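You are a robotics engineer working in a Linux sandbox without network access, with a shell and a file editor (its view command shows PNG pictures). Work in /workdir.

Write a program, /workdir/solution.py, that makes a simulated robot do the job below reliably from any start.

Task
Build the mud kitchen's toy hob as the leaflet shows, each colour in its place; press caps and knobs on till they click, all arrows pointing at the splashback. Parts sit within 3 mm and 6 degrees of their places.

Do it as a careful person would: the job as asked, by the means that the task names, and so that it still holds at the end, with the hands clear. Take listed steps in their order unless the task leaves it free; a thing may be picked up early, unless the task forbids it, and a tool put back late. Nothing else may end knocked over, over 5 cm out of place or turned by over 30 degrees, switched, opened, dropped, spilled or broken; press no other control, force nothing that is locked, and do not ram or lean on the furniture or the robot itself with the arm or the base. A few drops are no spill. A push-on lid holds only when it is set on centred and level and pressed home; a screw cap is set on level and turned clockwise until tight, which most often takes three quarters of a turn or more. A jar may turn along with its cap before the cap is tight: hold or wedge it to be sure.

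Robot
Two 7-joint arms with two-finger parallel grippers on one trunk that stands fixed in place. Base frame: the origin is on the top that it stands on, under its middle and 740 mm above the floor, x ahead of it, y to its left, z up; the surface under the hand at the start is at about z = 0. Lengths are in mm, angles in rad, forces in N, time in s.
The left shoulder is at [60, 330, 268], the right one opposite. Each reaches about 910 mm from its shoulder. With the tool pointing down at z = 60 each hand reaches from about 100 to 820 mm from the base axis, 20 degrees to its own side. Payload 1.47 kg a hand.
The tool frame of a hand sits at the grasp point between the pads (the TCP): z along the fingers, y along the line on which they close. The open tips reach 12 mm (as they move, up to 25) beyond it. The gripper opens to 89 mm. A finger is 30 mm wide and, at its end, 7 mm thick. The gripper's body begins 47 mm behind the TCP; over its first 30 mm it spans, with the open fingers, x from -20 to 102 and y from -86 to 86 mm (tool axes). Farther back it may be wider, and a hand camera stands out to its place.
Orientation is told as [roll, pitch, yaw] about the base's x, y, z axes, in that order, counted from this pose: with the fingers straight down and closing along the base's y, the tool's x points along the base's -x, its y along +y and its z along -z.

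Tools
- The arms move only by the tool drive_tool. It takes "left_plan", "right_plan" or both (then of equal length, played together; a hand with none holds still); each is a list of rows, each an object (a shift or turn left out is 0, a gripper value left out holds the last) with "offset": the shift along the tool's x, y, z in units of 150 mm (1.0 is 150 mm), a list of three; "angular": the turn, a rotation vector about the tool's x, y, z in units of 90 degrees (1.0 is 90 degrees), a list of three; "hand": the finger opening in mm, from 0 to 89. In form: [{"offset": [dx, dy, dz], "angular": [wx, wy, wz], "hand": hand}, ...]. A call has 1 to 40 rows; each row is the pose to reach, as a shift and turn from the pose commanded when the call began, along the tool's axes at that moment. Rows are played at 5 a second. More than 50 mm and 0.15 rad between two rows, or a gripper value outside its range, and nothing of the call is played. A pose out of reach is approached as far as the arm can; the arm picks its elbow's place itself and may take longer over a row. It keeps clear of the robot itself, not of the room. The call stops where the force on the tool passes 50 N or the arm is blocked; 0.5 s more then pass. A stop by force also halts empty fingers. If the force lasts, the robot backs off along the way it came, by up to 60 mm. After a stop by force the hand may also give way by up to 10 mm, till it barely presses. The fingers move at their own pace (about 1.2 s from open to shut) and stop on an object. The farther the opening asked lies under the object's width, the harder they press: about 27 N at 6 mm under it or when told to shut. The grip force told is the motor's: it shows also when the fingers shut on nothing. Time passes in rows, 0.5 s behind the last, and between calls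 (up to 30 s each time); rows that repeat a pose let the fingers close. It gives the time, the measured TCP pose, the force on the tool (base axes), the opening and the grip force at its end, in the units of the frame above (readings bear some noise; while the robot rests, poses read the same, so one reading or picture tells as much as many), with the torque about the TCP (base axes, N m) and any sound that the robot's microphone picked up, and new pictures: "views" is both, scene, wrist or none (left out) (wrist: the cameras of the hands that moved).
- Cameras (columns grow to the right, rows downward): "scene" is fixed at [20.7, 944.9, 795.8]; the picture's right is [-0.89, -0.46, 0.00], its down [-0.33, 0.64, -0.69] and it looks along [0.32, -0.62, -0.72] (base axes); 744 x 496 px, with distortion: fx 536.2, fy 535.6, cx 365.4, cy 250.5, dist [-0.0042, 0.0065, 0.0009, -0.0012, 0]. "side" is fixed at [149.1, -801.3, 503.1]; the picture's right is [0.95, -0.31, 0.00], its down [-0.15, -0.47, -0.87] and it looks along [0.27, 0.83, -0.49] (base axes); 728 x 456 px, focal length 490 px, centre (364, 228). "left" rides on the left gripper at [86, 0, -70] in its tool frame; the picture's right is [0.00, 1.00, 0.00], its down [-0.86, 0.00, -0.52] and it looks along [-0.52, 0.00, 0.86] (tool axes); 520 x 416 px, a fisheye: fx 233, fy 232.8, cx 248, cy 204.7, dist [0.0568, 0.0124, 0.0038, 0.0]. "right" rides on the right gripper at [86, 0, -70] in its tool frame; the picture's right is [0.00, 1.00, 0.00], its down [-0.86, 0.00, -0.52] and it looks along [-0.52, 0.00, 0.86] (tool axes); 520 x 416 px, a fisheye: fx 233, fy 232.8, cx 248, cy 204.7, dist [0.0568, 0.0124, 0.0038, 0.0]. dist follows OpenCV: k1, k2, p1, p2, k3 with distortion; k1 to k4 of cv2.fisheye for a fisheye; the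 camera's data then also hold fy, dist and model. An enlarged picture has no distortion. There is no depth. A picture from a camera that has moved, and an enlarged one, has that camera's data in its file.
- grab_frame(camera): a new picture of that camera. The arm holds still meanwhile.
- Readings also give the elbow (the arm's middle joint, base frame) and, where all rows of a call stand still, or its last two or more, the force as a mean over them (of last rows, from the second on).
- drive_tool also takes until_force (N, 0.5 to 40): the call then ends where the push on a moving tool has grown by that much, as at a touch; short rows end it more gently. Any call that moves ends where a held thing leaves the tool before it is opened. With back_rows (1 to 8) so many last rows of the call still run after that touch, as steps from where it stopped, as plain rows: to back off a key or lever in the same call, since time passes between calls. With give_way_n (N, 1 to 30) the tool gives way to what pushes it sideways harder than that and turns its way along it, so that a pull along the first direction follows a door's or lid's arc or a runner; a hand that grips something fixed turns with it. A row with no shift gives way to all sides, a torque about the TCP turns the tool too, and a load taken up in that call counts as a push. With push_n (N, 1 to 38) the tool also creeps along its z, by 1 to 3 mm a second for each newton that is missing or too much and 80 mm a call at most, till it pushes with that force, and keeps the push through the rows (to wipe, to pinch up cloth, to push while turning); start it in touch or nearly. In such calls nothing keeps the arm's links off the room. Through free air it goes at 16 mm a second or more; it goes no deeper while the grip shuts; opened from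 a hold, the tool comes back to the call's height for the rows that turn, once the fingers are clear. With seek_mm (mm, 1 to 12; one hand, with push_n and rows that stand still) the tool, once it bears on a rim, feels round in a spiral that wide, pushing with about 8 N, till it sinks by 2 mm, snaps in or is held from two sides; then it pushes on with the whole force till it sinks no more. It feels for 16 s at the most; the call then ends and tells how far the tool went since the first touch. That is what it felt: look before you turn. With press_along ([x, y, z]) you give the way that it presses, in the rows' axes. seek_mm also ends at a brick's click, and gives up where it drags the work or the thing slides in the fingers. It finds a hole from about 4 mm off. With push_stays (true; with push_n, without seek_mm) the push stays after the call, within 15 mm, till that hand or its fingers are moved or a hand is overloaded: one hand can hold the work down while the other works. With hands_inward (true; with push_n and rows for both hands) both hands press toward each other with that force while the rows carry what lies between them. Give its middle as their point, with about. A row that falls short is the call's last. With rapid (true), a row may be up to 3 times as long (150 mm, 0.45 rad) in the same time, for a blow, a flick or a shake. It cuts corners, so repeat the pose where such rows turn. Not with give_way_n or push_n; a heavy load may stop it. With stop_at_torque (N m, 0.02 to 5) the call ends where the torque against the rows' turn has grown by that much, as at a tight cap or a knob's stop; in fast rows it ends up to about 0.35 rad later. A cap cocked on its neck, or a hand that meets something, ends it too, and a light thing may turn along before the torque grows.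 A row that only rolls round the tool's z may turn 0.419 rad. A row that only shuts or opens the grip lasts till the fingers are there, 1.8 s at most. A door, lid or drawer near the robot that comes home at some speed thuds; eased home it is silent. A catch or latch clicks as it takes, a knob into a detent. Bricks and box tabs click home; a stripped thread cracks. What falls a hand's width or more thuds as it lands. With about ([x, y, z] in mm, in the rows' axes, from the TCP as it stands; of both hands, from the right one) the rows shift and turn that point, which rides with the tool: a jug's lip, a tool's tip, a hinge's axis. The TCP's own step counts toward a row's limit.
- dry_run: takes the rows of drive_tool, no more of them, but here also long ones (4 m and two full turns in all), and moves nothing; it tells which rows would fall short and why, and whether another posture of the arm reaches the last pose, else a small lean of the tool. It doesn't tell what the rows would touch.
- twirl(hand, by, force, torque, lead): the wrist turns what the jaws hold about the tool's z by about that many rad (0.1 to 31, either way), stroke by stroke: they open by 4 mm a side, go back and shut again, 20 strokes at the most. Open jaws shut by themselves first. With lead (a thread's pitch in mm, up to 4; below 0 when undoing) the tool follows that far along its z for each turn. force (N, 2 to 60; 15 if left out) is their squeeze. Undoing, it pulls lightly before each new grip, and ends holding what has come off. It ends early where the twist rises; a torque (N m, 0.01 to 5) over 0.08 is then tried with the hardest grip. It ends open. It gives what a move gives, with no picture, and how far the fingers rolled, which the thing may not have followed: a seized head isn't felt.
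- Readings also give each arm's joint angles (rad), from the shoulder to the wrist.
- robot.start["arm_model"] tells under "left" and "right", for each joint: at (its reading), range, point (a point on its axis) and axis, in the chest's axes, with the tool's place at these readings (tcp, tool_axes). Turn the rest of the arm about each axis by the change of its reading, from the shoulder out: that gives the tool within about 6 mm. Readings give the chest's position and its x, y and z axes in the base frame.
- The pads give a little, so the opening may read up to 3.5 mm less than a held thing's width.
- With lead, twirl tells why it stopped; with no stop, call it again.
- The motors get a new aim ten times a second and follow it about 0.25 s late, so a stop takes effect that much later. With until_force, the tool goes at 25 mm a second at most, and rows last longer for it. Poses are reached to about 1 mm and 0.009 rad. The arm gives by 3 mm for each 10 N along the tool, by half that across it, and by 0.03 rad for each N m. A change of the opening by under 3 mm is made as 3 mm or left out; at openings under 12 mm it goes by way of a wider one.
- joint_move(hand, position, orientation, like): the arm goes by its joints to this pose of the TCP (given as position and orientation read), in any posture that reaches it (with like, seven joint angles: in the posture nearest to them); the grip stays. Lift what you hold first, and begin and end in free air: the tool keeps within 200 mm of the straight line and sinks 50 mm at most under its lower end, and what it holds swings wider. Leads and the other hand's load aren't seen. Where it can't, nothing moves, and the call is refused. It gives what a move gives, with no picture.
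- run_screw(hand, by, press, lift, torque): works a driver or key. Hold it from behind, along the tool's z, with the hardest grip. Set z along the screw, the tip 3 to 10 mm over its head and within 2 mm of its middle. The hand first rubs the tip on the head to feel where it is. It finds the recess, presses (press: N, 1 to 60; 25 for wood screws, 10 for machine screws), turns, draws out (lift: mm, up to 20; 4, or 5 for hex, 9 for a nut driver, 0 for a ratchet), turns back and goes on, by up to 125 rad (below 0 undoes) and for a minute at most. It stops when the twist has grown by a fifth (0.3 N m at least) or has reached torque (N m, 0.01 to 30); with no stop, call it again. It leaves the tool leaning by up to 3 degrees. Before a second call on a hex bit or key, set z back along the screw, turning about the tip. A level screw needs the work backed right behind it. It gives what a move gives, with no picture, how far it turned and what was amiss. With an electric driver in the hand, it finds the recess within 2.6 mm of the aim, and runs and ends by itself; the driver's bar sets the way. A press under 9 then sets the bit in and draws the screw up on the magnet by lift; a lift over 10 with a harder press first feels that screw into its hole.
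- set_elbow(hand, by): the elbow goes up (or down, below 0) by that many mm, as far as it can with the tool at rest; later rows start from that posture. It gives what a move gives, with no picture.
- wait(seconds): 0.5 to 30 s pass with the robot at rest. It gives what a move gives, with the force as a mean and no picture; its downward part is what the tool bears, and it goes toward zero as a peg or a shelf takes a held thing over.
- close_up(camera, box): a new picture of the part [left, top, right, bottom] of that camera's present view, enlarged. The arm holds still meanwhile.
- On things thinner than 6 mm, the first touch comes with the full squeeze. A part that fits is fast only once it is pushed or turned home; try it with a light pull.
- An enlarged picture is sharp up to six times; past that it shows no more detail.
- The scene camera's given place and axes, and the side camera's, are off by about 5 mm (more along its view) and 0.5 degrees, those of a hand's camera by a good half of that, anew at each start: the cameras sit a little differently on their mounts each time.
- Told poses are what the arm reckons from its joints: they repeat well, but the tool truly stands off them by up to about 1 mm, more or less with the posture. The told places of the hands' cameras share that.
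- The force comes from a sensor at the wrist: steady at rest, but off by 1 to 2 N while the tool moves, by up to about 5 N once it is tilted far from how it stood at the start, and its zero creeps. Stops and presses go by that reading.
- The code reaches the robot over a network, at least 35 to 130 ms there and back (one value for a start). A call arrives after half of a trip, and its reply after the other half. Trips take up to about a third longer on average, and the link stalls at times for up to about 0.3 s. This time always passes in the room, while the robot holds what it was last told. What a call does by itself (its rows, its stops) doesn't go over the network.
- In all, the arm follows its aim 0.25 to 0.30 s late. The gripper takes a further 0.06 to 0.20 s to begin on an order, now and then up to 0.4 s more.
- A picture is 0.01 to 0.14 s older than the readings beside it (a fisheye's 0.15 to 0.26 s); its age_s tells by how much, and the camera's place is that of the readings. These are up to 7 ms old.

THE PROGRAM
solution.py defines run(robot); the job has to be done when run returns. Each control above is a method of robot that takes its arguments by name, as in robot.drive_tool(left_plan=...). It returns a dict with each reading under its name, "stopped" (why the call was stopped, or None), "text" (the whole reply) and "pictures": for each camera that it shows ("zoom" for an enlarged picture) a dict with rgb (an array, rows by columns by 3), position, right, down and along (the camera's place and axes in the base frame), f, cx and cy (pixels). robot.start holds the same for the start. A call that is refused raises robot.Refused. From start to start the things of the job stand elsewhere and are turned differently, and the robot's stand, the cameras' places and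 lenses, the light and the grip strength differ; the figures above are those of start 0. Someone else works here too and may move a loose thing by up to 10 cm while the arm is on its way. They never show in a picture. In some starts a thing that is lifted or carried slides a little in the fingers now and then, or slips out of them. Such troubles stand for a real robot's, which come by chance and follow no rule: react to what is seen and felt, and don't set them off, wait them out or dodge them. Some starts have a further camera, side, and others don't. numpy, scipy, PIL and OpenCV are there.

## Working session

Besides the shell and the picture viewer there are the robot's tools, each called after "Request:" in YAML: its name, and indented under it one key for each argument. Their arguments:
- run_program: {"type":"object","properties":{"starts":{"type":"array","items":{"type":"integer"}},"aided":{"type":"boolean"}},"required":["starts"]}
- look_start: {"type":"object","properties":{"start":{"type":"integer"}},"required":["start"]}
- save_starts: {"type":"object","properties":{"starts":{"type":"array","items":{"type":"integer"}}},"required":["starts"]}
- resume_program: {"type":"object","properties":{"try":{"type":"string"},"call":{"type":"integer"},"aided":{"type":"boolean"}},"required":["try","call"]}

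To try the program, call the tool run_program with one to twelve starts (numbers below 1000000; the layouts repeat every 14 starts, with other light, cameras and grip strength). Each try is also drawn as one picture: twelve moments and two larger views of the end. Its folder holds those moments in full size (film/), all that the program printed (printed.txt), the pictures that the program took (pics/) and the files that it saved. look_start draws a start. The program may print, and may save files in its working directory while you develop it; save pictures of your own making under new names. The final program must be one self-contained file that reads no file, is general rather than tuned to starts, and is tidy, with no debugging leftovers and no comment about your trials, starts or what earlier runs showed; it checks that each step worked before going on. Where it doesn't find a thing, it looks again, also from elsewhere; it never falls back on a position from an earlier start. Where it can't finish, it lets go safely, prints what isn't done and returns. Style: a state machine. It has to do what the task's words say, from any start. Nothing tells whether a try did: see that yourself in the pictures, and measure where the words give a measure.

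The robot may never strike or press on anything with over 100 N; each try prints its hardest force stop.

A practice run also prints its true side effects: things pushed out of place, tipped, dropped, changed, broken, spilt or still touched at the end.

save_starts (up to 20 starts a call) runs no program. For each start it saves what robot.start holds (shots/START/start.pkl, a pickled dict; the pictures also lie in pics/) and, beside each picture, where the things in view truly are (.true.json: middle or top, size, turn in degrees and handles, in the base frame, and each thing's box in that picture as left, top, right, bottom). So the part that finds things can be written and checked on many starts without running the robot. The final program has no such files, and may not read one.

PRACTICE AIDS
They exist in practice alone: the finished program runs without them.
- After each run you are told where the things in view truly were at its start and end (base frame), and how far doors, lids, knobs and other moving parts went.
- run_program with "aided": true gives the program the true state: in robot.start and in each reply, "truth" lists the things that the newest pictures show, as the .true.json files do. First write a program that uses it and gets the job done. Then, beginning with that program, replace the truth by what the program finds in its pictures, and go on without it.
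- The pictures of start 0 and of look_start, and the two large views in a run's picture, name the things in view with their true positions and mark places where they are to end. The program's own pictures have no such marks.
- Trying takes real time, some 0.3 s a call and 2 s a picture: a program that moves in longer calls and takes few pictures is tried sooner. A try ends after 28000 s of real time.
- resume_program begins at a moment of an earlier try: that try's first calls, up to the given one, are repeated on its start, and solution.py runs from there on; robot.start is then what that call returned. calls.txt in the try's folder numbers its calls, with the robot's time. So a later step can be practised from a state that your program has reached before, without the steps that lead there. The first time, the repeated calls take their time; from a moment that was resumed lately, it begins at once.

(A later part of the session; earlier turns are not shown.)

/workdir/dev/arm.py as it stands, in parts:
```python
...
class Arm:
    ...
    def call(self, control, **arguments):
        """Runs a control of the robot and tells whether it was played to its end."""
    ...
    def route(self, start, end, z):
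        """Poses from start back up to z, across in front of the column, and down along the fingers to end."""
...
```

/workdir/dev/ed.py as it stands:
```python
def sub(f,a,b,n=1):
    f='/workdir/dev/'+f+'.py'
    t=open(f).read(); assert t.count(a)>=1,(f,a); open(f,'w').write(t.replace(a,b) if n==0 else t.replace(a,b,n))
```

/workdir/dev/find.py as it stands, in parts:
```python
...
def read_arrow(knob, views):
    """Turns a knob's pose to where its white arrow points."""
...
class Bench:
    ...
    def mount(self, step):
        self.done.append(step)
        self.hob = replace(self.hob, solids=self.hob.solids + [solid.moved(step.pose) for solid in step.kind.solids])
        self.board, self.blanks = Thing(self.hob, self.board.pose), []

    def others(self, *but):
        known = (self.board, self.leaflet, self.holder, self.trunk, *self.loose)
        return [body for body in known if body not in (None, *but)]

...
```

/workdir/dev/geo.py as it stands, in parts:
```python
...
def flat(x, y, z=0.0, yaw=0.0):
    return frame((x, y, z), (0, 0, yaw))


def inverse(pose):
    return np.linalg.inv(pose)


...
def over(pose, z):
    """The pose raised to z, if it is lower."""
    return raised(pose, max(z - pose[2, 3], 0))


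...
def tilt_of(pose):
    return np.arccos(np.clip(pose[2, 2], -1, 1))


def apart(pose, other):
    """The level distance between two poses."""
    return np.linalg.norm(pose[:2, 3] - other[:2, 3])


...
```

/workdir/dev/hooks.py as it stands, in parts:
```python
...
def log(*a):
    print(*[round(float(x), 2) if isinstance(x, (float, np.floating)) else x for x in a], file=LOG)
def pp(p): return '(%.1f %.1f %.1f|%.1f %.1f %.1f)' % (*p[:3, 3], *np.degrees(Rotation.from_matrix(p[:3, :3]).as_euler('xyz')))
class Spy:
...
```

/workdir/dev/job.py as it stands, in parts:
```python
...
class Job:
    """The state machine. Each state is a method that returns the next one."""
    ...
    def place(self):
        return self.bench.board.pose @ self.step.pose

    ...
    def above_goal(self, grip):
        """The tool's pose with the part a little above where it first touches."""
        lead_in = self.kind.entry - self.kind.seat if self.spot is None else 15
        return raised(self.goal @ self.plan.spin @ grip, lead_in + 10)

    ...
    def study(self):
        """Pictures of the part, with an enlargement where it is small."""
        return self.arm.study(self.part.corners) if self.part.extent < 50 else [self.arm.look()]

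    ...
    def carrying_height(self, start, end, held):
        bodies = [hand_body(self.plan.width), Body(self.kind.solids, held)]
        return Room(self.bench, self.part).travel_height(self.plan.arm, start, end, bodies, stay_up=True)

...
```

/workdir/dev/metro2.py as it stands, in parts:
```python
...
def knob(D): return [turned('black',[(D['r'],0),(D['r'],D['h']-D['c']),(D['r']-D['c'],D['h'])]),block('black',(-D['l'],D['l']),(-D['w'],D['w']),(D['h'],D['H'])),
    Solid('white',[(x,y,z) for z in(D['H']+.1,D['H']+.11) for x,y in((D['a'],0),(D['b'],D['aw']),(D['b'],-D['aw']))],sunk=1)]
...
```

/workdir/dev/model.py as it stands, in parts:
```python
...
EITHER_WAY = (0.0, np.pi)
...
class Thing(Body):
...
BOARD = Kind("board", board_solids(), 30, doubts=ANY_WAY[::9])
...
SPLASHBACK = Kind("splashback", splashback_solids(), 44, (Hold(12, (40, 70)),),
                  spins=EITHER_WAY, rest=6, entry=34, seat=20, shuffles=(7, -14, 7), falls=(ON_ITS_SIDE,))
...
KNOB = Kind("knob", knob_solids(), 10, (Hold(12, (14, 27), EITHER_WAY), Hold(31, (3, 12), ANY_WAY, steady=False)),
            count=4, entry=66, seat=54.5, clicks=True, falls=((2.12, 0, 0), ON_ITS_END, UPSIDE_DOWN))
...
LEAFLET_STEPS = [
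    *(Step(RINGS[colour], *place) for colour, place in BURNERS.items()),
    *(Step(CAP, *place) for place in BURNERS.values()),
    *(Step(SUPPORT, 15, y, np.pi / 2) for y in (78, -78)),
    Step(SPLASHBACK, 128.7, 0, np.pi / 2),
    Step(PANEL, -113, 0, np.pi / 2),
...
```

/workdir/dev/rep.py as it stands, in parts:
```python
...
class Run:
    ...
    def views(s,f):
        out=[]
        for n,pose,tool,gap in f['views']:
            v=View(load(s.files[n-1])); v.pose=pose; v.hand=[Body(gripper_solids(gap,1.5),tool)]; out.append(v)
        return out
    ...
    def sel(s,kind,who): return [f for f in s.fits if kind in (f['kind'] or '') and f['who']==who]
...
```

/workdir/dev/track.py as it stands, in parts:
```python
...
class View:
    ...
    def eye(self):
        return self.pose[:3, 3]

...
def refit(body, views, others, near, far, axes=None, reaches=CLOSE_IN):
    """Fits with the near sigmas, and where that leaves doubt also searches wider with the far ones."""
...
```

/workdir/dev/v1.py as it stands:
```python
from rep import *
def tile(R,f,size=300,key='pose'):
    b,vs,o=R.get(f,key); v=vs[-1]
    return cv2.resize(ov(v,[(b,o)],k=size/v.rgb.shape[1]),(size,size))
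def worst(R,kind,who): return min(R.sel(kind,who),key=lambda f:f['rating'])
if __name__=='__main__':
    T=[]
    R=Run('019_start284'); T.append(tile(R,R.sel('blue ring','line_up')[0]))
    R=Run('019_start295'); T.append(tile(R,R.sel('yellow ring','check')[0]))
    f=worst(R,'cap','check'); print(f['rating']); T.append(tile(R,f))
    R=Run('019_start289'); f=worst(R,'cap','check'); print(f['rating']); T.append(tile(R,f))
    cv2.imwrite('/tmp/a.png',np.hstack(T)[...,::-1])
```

Request:
run_program:
  starts: [304,6,429,413,425]

```text
start 304: the program ran to its end; ended at 1068 s after 763 calls; force stops 0; side effects: none; picture: runs/031_start304/film.png
truly, at the start (base frame, mm): toy hob board middle [385.0, 200.0, 33.0], turned -90.0 degrees; red burner ring middle [531.0, -13.0, 7.0], turned -31.0 degrees; blue burner ring middle [469.0, 402.0, 7.0], turned -84.0 degrees; yellow burner ring middle [559.0, 411.0, 7.0], turned -76.0 degrees; green burner ring middle [414.0, -17.0, 7.0], turned -91.0 degrees; black pan support middle [489.0, 539.0, 24.0], turned -89.0 degrees; black pan support middle [470.0, -126.0, 24.0], turned -89.0 degrees; white knob panel middle [363.0, 656.0, 6.0], turned 3.0 degrees; red knob collar middle [170.0, -202.0, 4.0], turned -131.0 degrees; blue knob collar middle [299.0, 748.0, 4.0], turned 156.0 degrees; yellow knob collar middle [73.0, 233.0, 4.0], turned 178.0 degrees; green knob collar middle [249.0, -86.0, 4.0], turned -108.0 degrees; teal splashback middle [396.0, -234.0, 41.0], turned 0.0 degrees; black burner cap middle [144.0, 414.0, 7.0], turned -76.0 degrees; black burner cap middle [87.0, 75.0, 7.0], turned 130.0 degrees; black burner cap middle [338.0, -17.0, 7.0], turned -69.0 degrees
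truly, at the end (base frame, mm): toy hob board middle [429.0, 184.0, 33.0], turned -89.0 degrees; red burner ring middle [398.0, 262.0, 41.0], turned 29.0 degrees; blue burner ring middle [490.0, 262.0, 41.0], turned -145.0 degrees; yellow burner ring middle [491.0, 107.0, 41.0], turned -104.0 degrees; green burner ring middle [400.0, 106.0, 41.0], turned -33.0 degrees; black pan support middle [444.0, 262.0, 49.0], turned 91.0 degrees; black pan support middle [445.0, 106.0, 49.0], turned -90.0 degrees; white knob panel middle [316.0, 183.0, 40.0], turned -90.0 degrees; red knob collar middle [316.0, 290.0, 50.0], turned -177.0 degrees; blue knob collar middle [316.0, 219.0, 50.0], turned 97.0 degrees; yellow knob collar middle [316.0, 146.0, 50.0], turned -114.0 degrees; green knob collar middle [318.0, 74.0, 50.0], turned -43.0 degrees; teal splashback middle [558.0, 185.0, 55.0], turned -90.0 degrees; black burner cap middle [397.0, 261.0, 54.0], turned -127.0 degrees; black burner cap middle [399.0, 105.0, 56.0], turned 100.0 degrees; black burner cap middle [491.0, 106.0, 56.0], turned -16.0 degrees
red ring: the board isn't where it was seen
knob: it lies otherwise than it was seen
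knob: it lies otherwise than it was seen
The hob is built.

start 6: the program ran to its end; ended at 998 s after 702 calls; force stops 0; side effects: none; picture: runs/031_start6/film.png
truly, at the start (base frame, mm): toy hob board middle [381.0, -245.0, 33.0], turned -88.0 degrees; red burner ring middle [520.0, -481.0, 7.0], turned -103.0 degrees; blue burner ring middle [21.0, -87.0, 7.0], turned -78.0 degrees; yellow burner ring middle [93.0, -190.0, 7.0], turned 114.0 degrees; green burner ring middle [428.0, -463.0, 7.0], turned -79.0 degrees; black pan support middle [444.0, 84.0, 24.0], turned -100.0 degrees; black pan support middle [463.0, -600.0, 24.0], turned -91.0 degrees; white knob panel middle [578.0, 232.0, 6.0], turned 178.0 degrees; red knob collar middle [186.0, -688.0, 4.0], turned -120.0 degrees; blue knob collar middle [291.0, 175.0, 4.0], turned 29.0 degrees; yellow knob collar middle [254.0, 47.0, 4.0], turned -94.0 degrees; green knob collar middle [174.0, -514.0, 4.0], turned -32.0 degrees; teal splashback middle [435.0, -725.0, 41.0], turned 1.0 degrees; black burner cap middle [244.0, -26.0, 7.0], turned -138.0 degrees; black burner cap middle [150.0, -409.0, 7.0], turned -98.0 degrees; black burner cap middle [339.0, -473.0, 7.0], turned -104.0 degrees
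truly, at the end (base frame, mm): toy hob board middle [381.0, -245.0, 33.0], turned -88.0 degrees; red burner ring middle [346.0, -168.0, 41.0], turned -19.0 degrees; blue burner ring middle [439.0, -164.0, 41.0], turned -113.0 degrees; yellow burner ring middle [445.0, -320.0, 41.0], turned 39.0 degrees; green burner ring middle [353.0, -324.0, 41.0], turned -20.0 degrees; black pan support middle [392.0, -166.0, 49.0], turned -88.0 degrees; black pan support middle [399.0, -322.0, 49.0], turned 92.0 degrees; white knob panel middle [268.0, -249.0, 40.0], turned 92.0 degrees; red knob collar middle [263.0, -141.0, 50.0], turned -48.0 degrees; blue knob collar middle [267.0, -213.0, 50.0], turned -40.0 degrees; yellow knob collar middle [269.0, -286.0, 50.0], turned -150.0 degrees; green knob collar middle [272.0, -357.0, 50.0], turned 27.0 degrees; teal splashback middle [509.0, -240.0, 55.0], turned -88.0 degrees; black burner cap middle [347.0, -168.0, 54.0], turned 129.0 degrees; black burner cap middle [352.0, -324.0, 56.0], turned -53.0 degrees; black burner cap middle [445.0, -320.0, 54.0], turned -78.0 degrees
The hob is built.

start 429: the program ran to its end; ended at 1119 s after 770 calls; force stops 0; side effects: none; picture: runs/031_start429/film.png
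truly, at the start (base frame, mm): toy hob board middle [372.0, 56.0, 33.0], turned -90.0 degrees; red burner ring middle [476.0, -163.0, 7.0], turned -93.0 degrees; blue burner ring middle [420.0, 287.0, 7.0], turned -110.0 degrees; yellow burner ring middle [532.0, 286.0, 7.0], turned -85.0 degrees; green burner ring middle [364.0, -164.0, 7.0], turned 146.0 degrees; black pan support middle [498.0, 399.0, 24.0], turned -91.0 degrees; black pan support middle [539.0, -287.0, 24.0], turned -92.0 degrees; white knob panel middle [328.0, 534.0, 6.0], turned -11.0 degrees; red knob collar middle [451.0, -509.0, 4.0], turned 113.0 degrees; blue knob collar middle [183.0, 170.0, 4.0], turned 60.0 degrees; yellow knob collar middle [106.0, 196.0, 4.0], turned -91.0 degrees; green knob collar middle [181.0, -356.0, 4.0], turned 147.0 degrees; teal splashback middle [380.0, -402.0, 41.0], turned 2.0 degrees; black burner cap middle [243.0, 264.0, 7.0], turned -101.0 degrees; black burner cap middle [146.0, -106.0, 7.0], turned 25.0 degrees; black burner cap middle [285.0, -165.0, 7.0], turned 175.0 degrees
truly, at the end (base frame, mm): toy hob board middle [373.0, 55.0, 33.0], turned -90.0 degrees; red burner ring middle [343.0, 132.0, 41.0], turned -58.0 degrees; blue burner ring middle [435.0, 133.0, 41.0], turned 166.0 degrees; yellow burner ring middle [435.0, -23.0, 41.0], turned -40.0 degrees; green burner ring middle [344.0, -23.0, 41.0], turned 145.0 degrees; black pan support middle [389.0, 132.0, 49.0], turned 90.0 degrees; black pan support middle [389.0, -23.0, 49.0], turned -90.0 degrees; white knob panel middle [261.0, 54.0, 40.0], turned -90.0 degrees; red knob collar middle [260.0, 163.0, 50.0], turned 141.0 degrees; blue knob collar middle [260.0, 90.0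, 50.0], turned 66.0 degrees; yellow knob collar middle [261.0, 18.0, 50.0], turned -35.0 degrees; green knob collar middle [261.0, -54.0, 50.0], turned 164.0 degrees; teal splashback middle [503.0, 56.0, 55.0], turned 90.0 degrees; black burner cap middle [342.0, 132.0, 54.0], turned -72.0 degrees; black burner cap middle [343.0, -24.0, 54.0], turned 5.0 degrees; black burner cap middle [435.0, -23.0, 54.0], turned -164.0 degrees
knob: the fingers didn't get round it
knob: not where it was seen
The hob is built.

start 413: the program ran to its end; ended at 910 s after 679 calls; force stops 0; side effects: none; picture: runs/031_start413/film.png
truly, at the start (base frame, mm): toy hob board middle [410.0, -259.0, 33.0], turned -87.0 degrees; red burner ring middle [507.0, -489.0, 7.0], turned -91.0 degrees; blue burner ring middle [196.0, -214.0, 7.0], turned 177.0 degrees; yellow burner ring middle [512.0, -32.0, 7.0], turned -95.0 degrees; green burner ring middle [374.0, -485.0, 7.0], turned -75.0 degrees; black pan support middle [445.0, 85.0, 24.0], turned -94.0 degrees; black pan support middle [483.0, -601.0, 24.0], turned -85.0 degrees; white knob panel middle [473.0, 190.0, 6.0], turned 180.0 degrees; red knob collar middle [149.0, -557.0, 4.0], turned 77.0 degrees; blue knob collar middle [281.0, 216.0, 4.0], turned 129.0 degrees; yellow knob collar middle [251.0, 142.0, 4.0], turned 90.0 degrees; green knob collar middle [151.0, -406.0, 4.0], turned -168.0 degrees; teal splashback middle [464.0, -706.0, 41.0], turned -4.0 degrees; black burner cap middle [109.0, -105.0, 7.0], turned 37.0 degrees; black burner cap middle [136.0, -468.0, 7.0], turned 93.0 degrees; black burner cap middle [227.0, -475.0, 7.0], turned -116.0 degrees
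truly, at the end (base frame, mm): toy hob board middle [410.0, -260.0, 33.0], turned -87.0 degrees; red burner ring middle [375.0, -184.0, 41.0], turned 7.0 degrees; blue burner ring middle [466.0, -178.0, 41.0], turned 143.0 degrees; yellow burner ring middle [476.0, -334.0, 41.0], turned -161.0 degrees; green burner ring middle [384.0, -339.0, 41.0], turned -42.0 degrees; black pan support middle [421.0, -180.0, 49.0], turned -87.0 degrees; black pan support middle [430.0, -336.0, 49.0], turned -87.0 degrees; white knob panel middle [297.0, -265.0, 40.0], turned 93.0 degrees; red knob collar middle [291.0, -158.0, 50.0], turned 147.0 degrees; blue knob collar middle [295.0, -230.0, 50.0], turned 69.0 degrees; yellow knob collar middle [299.0, -303.0, 50.0], turned 26.0 degrees; green knob collar middle [303.0, -374.0, 50.0], turned -123.0 degrees; teal splashback middle [538.0, -253.0, 55.0], turned -87.0 degrees; black burner cap middle [374.0, -184.0, 56.0], turned -31.0 degrees; black burner cap middle [383.0, -339.0, 54.0], turned 168.0 degrees; black burner cap middle [475.0, -334.0, 54.0], turned -76.0 degrees
The hob is built.

start 425: the program ran to its end; ended at 1161 s after 738 calls; force stops 0; side effects: none; picture: runs/031_start425/film.png
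truly, at the start (base frame, mm): toy hob board middle [356.0, 208.0, 33.0], turned -91.0 degrees; red burner ring middle [475.0, -20.0, 7.0], turned 93.0 degrees; blue burner ring middle [146.0, 235.0, 7.0], turned -99.0 degrees; yellow burner ring middle [409.0, 440.0, 7.0], turned -78.0 degrees; green burner ring middle [134.0, 85.0, 7.0], turned 97.0 degrees; black pan support middle [413.0, 580.0, 24.0], turned -88.0 degrees; black pan support middle [496.0, -154.0, 24.0], turned -73.0 degrees; white knob panel middle [220.0, 721.0, 6.0], turned 7.0 degrees; red knob collar middle [136.0, -21.0, 4.0], turned -91.0 degrees; blue knob collar middle [100.0, 621.0, 4.0], turned 180.0 degrees; yellow knob collar middle [43.0, 471.0, 4.0], turned -112.0 degrees; green knob collar middle [181.0, -191.0, 4.0], turned 53.0 degrees; teal splashback middle [379.0, -292.0, 41.0], turned -6.0 degrees; black burner cap middle [229.0, 446.0, 7.0], turned 54.0 degrees; black burner cap middle [248.0, -24.0, 7.0], turned -41.0 degrees; black burner cap middle [403.0, -9.0, 7.0], turned -24.0 degrees
truly, at the end (base frame, mm): toy hob board middle [356.0, 206.0, 33.0], turned -91.0 degrees; red burner ring middle [327.0, 285.0, 41.0], turned 124.0 degrees; blue burner ring middle [419.0, 284.0, 41.0], turned -57.0 degrees; yellow burner ring middle [417.0, 127.0, 41.0], turned -129.0 degrees; green burner ring middle [325.0, 129.0, 41.0], turned 145.0 degrees; black pan support middle [373.0, 284.0, 49.0], turned 89.0 degrees; black pan support middle [371.0, 128.0, 49.0], turned -91.0 degrees; white knob panel middle [243.0, 208.0, 40.0], turned -91.0 degrees; red knob collar middle [245.0, 316.0, 50.0], turned -76.0 degrees; blue knob collar middle [244.0, 244.0, 50.0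], turned 95.0 degrees; yellow knob collar middle [243.0, 173.0, 50.0], turned 129.0 degrees; green knob collar middle [242.0, 100.0, 50.0], turned 1.0 degrees; teal splashback middle [485.0, 204.0, 55.0], turned 89.0 degrees; black burner cap middle [326.0, 285.0, 54.0], turned 5.0 degrees; black burner cap middle [325.0, 129.0, 56.0], turned -22.0 degrees; black burner cap middle [416.0, 127.0, 54.0], turned -1.0 degrees
The hob is built.
```

```bash
cd /workdir && ./sum.sh 029 | cut -c1-170; grep -h gripped runs/029*/log.txt | awk '{printf "%s ",$2}'
```

```text
Traceback (most recent call last):
  File "<stdin>", line 2, in <module>
FileNotFoundError: [Errno 2] No such file or directory: '/workdir/runs/029_*/log.txt'
grep: runs/029*/log.txt: No such file or directory
```

```bash
cd /workdir && ./sum.sh 031 | cut -c1-150; grep -h gripped runs/031*/log.txt | awk '{printf "%s ",$2}'; echo; grep -n "lies otherwise" -B1 runs/031_start304/log.txt | cut -c1-120
```

```text
031_start304 t1068/1281 min ratings {'look': 0.62, 'board': 0.23, 'in': 0.85, 'check': 0.82} press T15 T15 T16 T18 T18 T17 T17 T18
  81:red ring: the board isn't where it was seen
  254:cap check 0.83 (-0.3 0.7 0.7|0.2 2.6 -49.8)
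  416:cap check 0.95 (-0.0 -0.2 1.8|-0.6 2.7 -30.0)
  802:knob: it lies otherwise than it was seen
  870:knob plan left lean -0.0 turns 145.36 55.3 2.14 14
  874:knob: it lies otherwise than it was seen
  877:knob plan left lean -0.0 turns 55.49 95.3 0.96 14
  921:knob seek [-1.4, -2.1, 0.1]
  985:knob check 0.97 (0.5 0.5 2.4|-0.0 0.3 0.4)
031_start413 t910/1029 min ratings {'look': 0.91, 'board': 0.83, 'in': 0.68, 'check': 0.81} press T18 T16 T15 T17 T16 T17 T19 T17
  160:yellow ring slid 0.68 (-1.4 -0.5 -4.5|0.4 0.3 0.0)
  354:cap check 0.98 (0.6 0.0 2.3|-0.8 -1.3 50.0)
  752:knob slid 0.91 (-0.1 -0.2 -2.9|0.2 0.0 -0.0)
  870:knob seek [-0.4, -1.5, 0.2]
031_start425 t1160/1280 min ratings {'look': 0.84, 'board': 0.83, 'in': 0.7, 'check': 0.81} press T20 T16 T15 T19 T17 T17 T16 T13
  429:cap check 0.89 (-0.3 -0.0 1.4|1.1 2.6 10.0)
  956:knob plan right lean -0.0 turns -76.68 -116.74 1.87 5
  1002:knob seek [0.4, -2.5, 0.1]
031_start429 t1119/1202 min ratings {'look': 0.0, 'board': 0.78, 'in': 0.64, 'check': 0.75} press T20 T15 T13 T15 T20 T16 T15 T14
  919:knob seek [1.1, -2.1, 0.2]
  963:knob: the fingers didn't get round it
  971:knob: not where it was seen
031_start6 t998/1084 min ratings {'look': 0.8, 'board': 0.81, 'in': 0.85, 'check': 0.79} press T17 T15 T15 T19 T19 T18 T17 T17
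  111:blue ring plan right lean -12.0 turns -43.13 -1.29 4.83 4
  838:knob seek [0.1, -0.5, 0.1]
0.97 0.95 0.93 0.97 0.96 0.95 0.92 0.96 0.95 0.95 0.94 0.97 0.95 0.95 0.92 0.97 0.97 0.97 0.92 0.94 
801-look 0.62 (210.8 536.5 0.0|0.0 0.0 -170.8) (0.0 -0.3 0.0|0.0 0.0 130.3)
802:!!!! it lies otherwise than it was seen
--
873-look 0.94 (210.8 536.6 0.0|0.0 0.0 59.4) (0.0 -0.0 0.0|0.0 0.0 -129.9)
874:!!!! it lies otherwise than it was seen
```

```bash
cd /workdir && sed -n 790,880p runs/031_start304/log.txt | grep -E "^(#####|plan|look|!!!|spot)" | cut -c1-120; cat > /tmp/q.py <<'E'
import sys; sys.path.insert(0,'/workdir/dev')
from v1 import *
R=Run('031_start304'); F=[f for f in R.sel('knob','sight_part') if f['kind']=='knob']; print([round(f['rating'],2) for f in F])
T=[tile(R,f,330) for f in F[1:5]]
cv2.imwrite('/tmp/a.png',np.hstack(T)[...,::-1])
E
python3 /tmp/q.py
```

```text
##### knob (210.6 536.7 0.0|0.0 0.0 58.9)
plan left lean -0.0 turns 5.0 23.37 0.62 0
look 0.62 (210.8 536.5 0.0|0.0 0.0 -170.8) (0.0 -0.3 0.0|0.0 0.0 130.3)
!!!! it lies otherwise than it was seen
spot 1.42 (470.0 -53.6 0.0|0.0 0.0 0.0)
spot 1.43 (410.0 -23.6 0.0|0.0 0.0 0.0)
plan left lean -0.0 turns 145.36 55.3 2.14 14
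look 0.94 (210.8 536.6 0.0|0.0 0.0 59.4) (0.0 -0.0 0.0|0.0 0.0 -129.9)
!!!! it lies otherwise than it was seen
plan left lean -0.0 turns 55.49 95.3 0.96 14
look 0.97 (210.8 536.2 0.0|0.0 0.0 59.7) (-0.3 -0.2 0.0|0.0 0.0 0.3)
[np.float64(0.98), np.float64(0.62), np.float64(0.94), np.float64(0.97), np.float64(0.97), np.float64(0.98), np.float64(0.98)]
```

View /tmp/a.png

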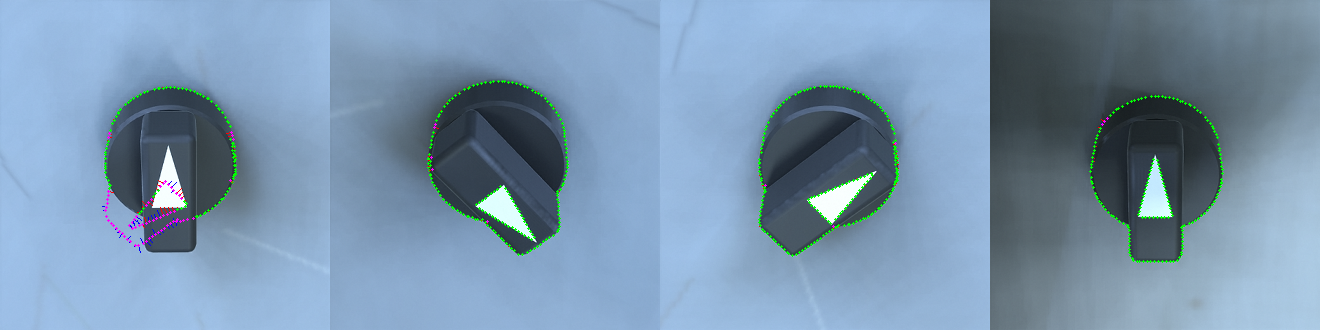

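```bash
cd /workdir/dev && python3 - <<'E'
from ed import sub
sub('track','''    """Lightness and chroma (its angle is the hue), both against the colour of the table."""
    ratio = np.log((np.asarray(colours, np.float32) + 8) / (np.asarray(table, np.float32) + 8))
    return ratio.mean(-1), ratio @ np.exp(2j * np.pi / 3 * np.arange(3)).astype(np.complex64)
''','''    """Lightness and chroma (its angle is the hue) against the table's colour. What is burnt out has no chroma."""
    colours = np.asarray(colours, np.float32)
    ratio = np.log((colours + 8) / (np.asarray(table, np.float32) + 8))
    chroma = ratio @ np.exp(2j * np.pi / 3 * np.arange(3)).astype(np.complex64)
    return ratio.mean(-1), chroma * (colours.min(-1) < 225)
''')
sub('find','''    """Turns a knob's pose to where its white arrow points."""''','''    """A knob's pose, turned to where its white arrow points."""''')
sub('find','''    if np.linalg.norm(knob.place[:2] - (x, y)) < 8:
        knob.pose = flat(x, y, knob.place[2], yaw)
''','''    pose = flat(x, y, knob.place[2], yaw)
    return pose if apart(pose, knob.pose) < 8 else knob.pose
''')
sub('find','        read_arrow(thing, views)','        thing.pose = read_arrow(thing, views)')
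sub('job','''        views = self.study()
        if self.kind is KNOB and tilt_of(before) < 0.1:
            read_arrow(part, views[1:])
''','''        views, guesses = self.study(), [Thing(self.kind, before)]
        if self.kind is KNOB and tilt_of(before) < 0.1:
            pose = read_arrow(part, views[1:])
            guesses += [Thing(KNOB, pose @ flat(0, 0, 0, turn)) for turn in EITHER_WAY]
''')
sub('job','''        rating = refit(part, views, self.bench.others(part), *sigmas)
        log('look', rating''','''        ratings = [refit(guess, views, self.bench.others(part), *sigmas) for guess in guesses]
        rating, part.pose = max(ratings), guesses[np.argmax(ratings)].pose
        log('look', rating''')
E
cat > sab.py <<'E'
# test harness: the splashback dropped on purpose, from a resumed try
def run(robot):
    J = Job(Spy(robot)); J.steps = list(LEAFLET_STEPS[10:]); J.step = J.steps[0]; B = J.bench
    B.board = Thing(BOARD, np.eye(4))
    for s in LEAFLET_STEPS[:10]: B.mount(s)
    B.board = None
    bring, todo = J.bring, [ROWS] if ROWS else []
    if not ROWS: J.dropped.add(SPLASHBACK)
    def sabotage():
        if not todo: return bring()
        a = J.arm; above = J.above_goal(inverse(J.held)); z = J.carrying_height(a.aim, above, J.held)
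        R = a.route(a.aim, over(above, z), z); k = todo.pop()
        plan = a.plan(R[:k + 3]); plan[a.side + '_plan'][k]['hand'] = 30.0
        log('SABOTAGE', pp(R[k] @ J.held)); a.call('drive_tool', **plan); a.aim = a.pose
        return J.lose_part
    sabotage.__name__ = 'bring'
    J.bring = sabotage
    J.next_step = J.finish
    J.run()
E
cd ..; for s in 425 6 429 413 304; do echo -n "$s: "; grep -B12 "^##### splashback" runs/031_start$s/log.txt | grep -oE "^ +#[0-9]+ " | tail -1; done
```

```text
425:    #370 
6:    #375 
429:    #375 
413:    #361 
304:    #367 
```

```bash
cd /workdir && ls && ls dev && ls runs | tail -8 && wc -l dev/geo.py dev/track.py dev/model.py dev/find.py dev/arm.py dev/plan.py dev/job.py dev/hooks.py && cat dev/build.py && cat dev/sab.py
```

```text
brief.sh
dev
lg.sh
mont.py
pics
runs
shots
sl.sh
solution.py
start0
sum.sh
arm.py
arm0.py
build.py
data.py
dbg.py
e1.py
e2.py
e3.py
e4.py
e5.py
e6.py
e7.py
ed.py
f0.py
f1.py
f2.py
f3.py
f4.py
find.py
geo.py
hooks.py
job.py
kin0.py
kit.py
m10.py
m11.py
m12.py
m7.py
m8.py
m9.py
metro.py
metro2.py
metro3.py
metro4.py
metro5.py
metro6.py
model.py
p1.py
p2.py
p3.py
plan.py
rep.py
sab.py
track.py
util.py
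v1.py
v2.py
x0.py
028_start305
028_start306
028_start307
031_start304
031_start413
031_start425
031_start429
031_start6
  186 dev/geo.py
  248 dev/track.py
  215 dev/model.py
  245 dev/find.py
  198 dev/arm.py
  169 dev/plan.py
  552 dev/job.py
   46 dev/hooks.py
 1859 total
import sys
final='final' in sys.argv
mods=[a for a in sys.argv[1:] if a!='final'] or ['geo','track','model','find','arm','plan','job']
out=[]
for m in mods:
    t=open(f'/workdir/dev/{m}.py').read()
    out.append('\n'.join(l for l in t.split('\n') if not l.endswith('# dev') and not (final and l.endswith('# dbg'))).strip('\n'))
if not final: out.append(open('/workdir/dev/hooks.py').read())
open('/workdir/solution.py','w').write('\n\n\n'.join(out)+'\n')
# test harness: the splashback dropped on purpose, from a resumed try
def run(robot):
    J = Job(Spy(robot)); J.steps = list(LEAFLET_STEPS[10:]); J.step = J.steps[0]; B = J.bench
    B.board = Thing(BOARD, np.eye(4))
    for s in LEAFLET_STEPS[:10]: B.mount(s)
    B.board = None
    bring, todo = J.bring, [ROWS] if ROWS else []
    if not ROWS: J.dropped.add(SPLASHBACK)
    def sabotage():
        if not todo: return bring()
        a = J.arm; above = J.above_goal(inverse(J.held)); z = J.carrying_height(a.aim, above, J.held)
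        R = a.route(a.aim, over(above, z), z); k = todo.pop()
        plan = a.plan(R[:k + 3]); plan[a.side + '_plan'][k]['hand'] = 30.0
        log('SABOTAGE', pp(R[k] @ J.held)); a.call('drive_tool', **plan); a.aim = a.pose
        return J.lose_part
    sabotage.__name__ = 'bring'
    J.bring = sabotage
    J.next_step = J.finish
    J.run()
```

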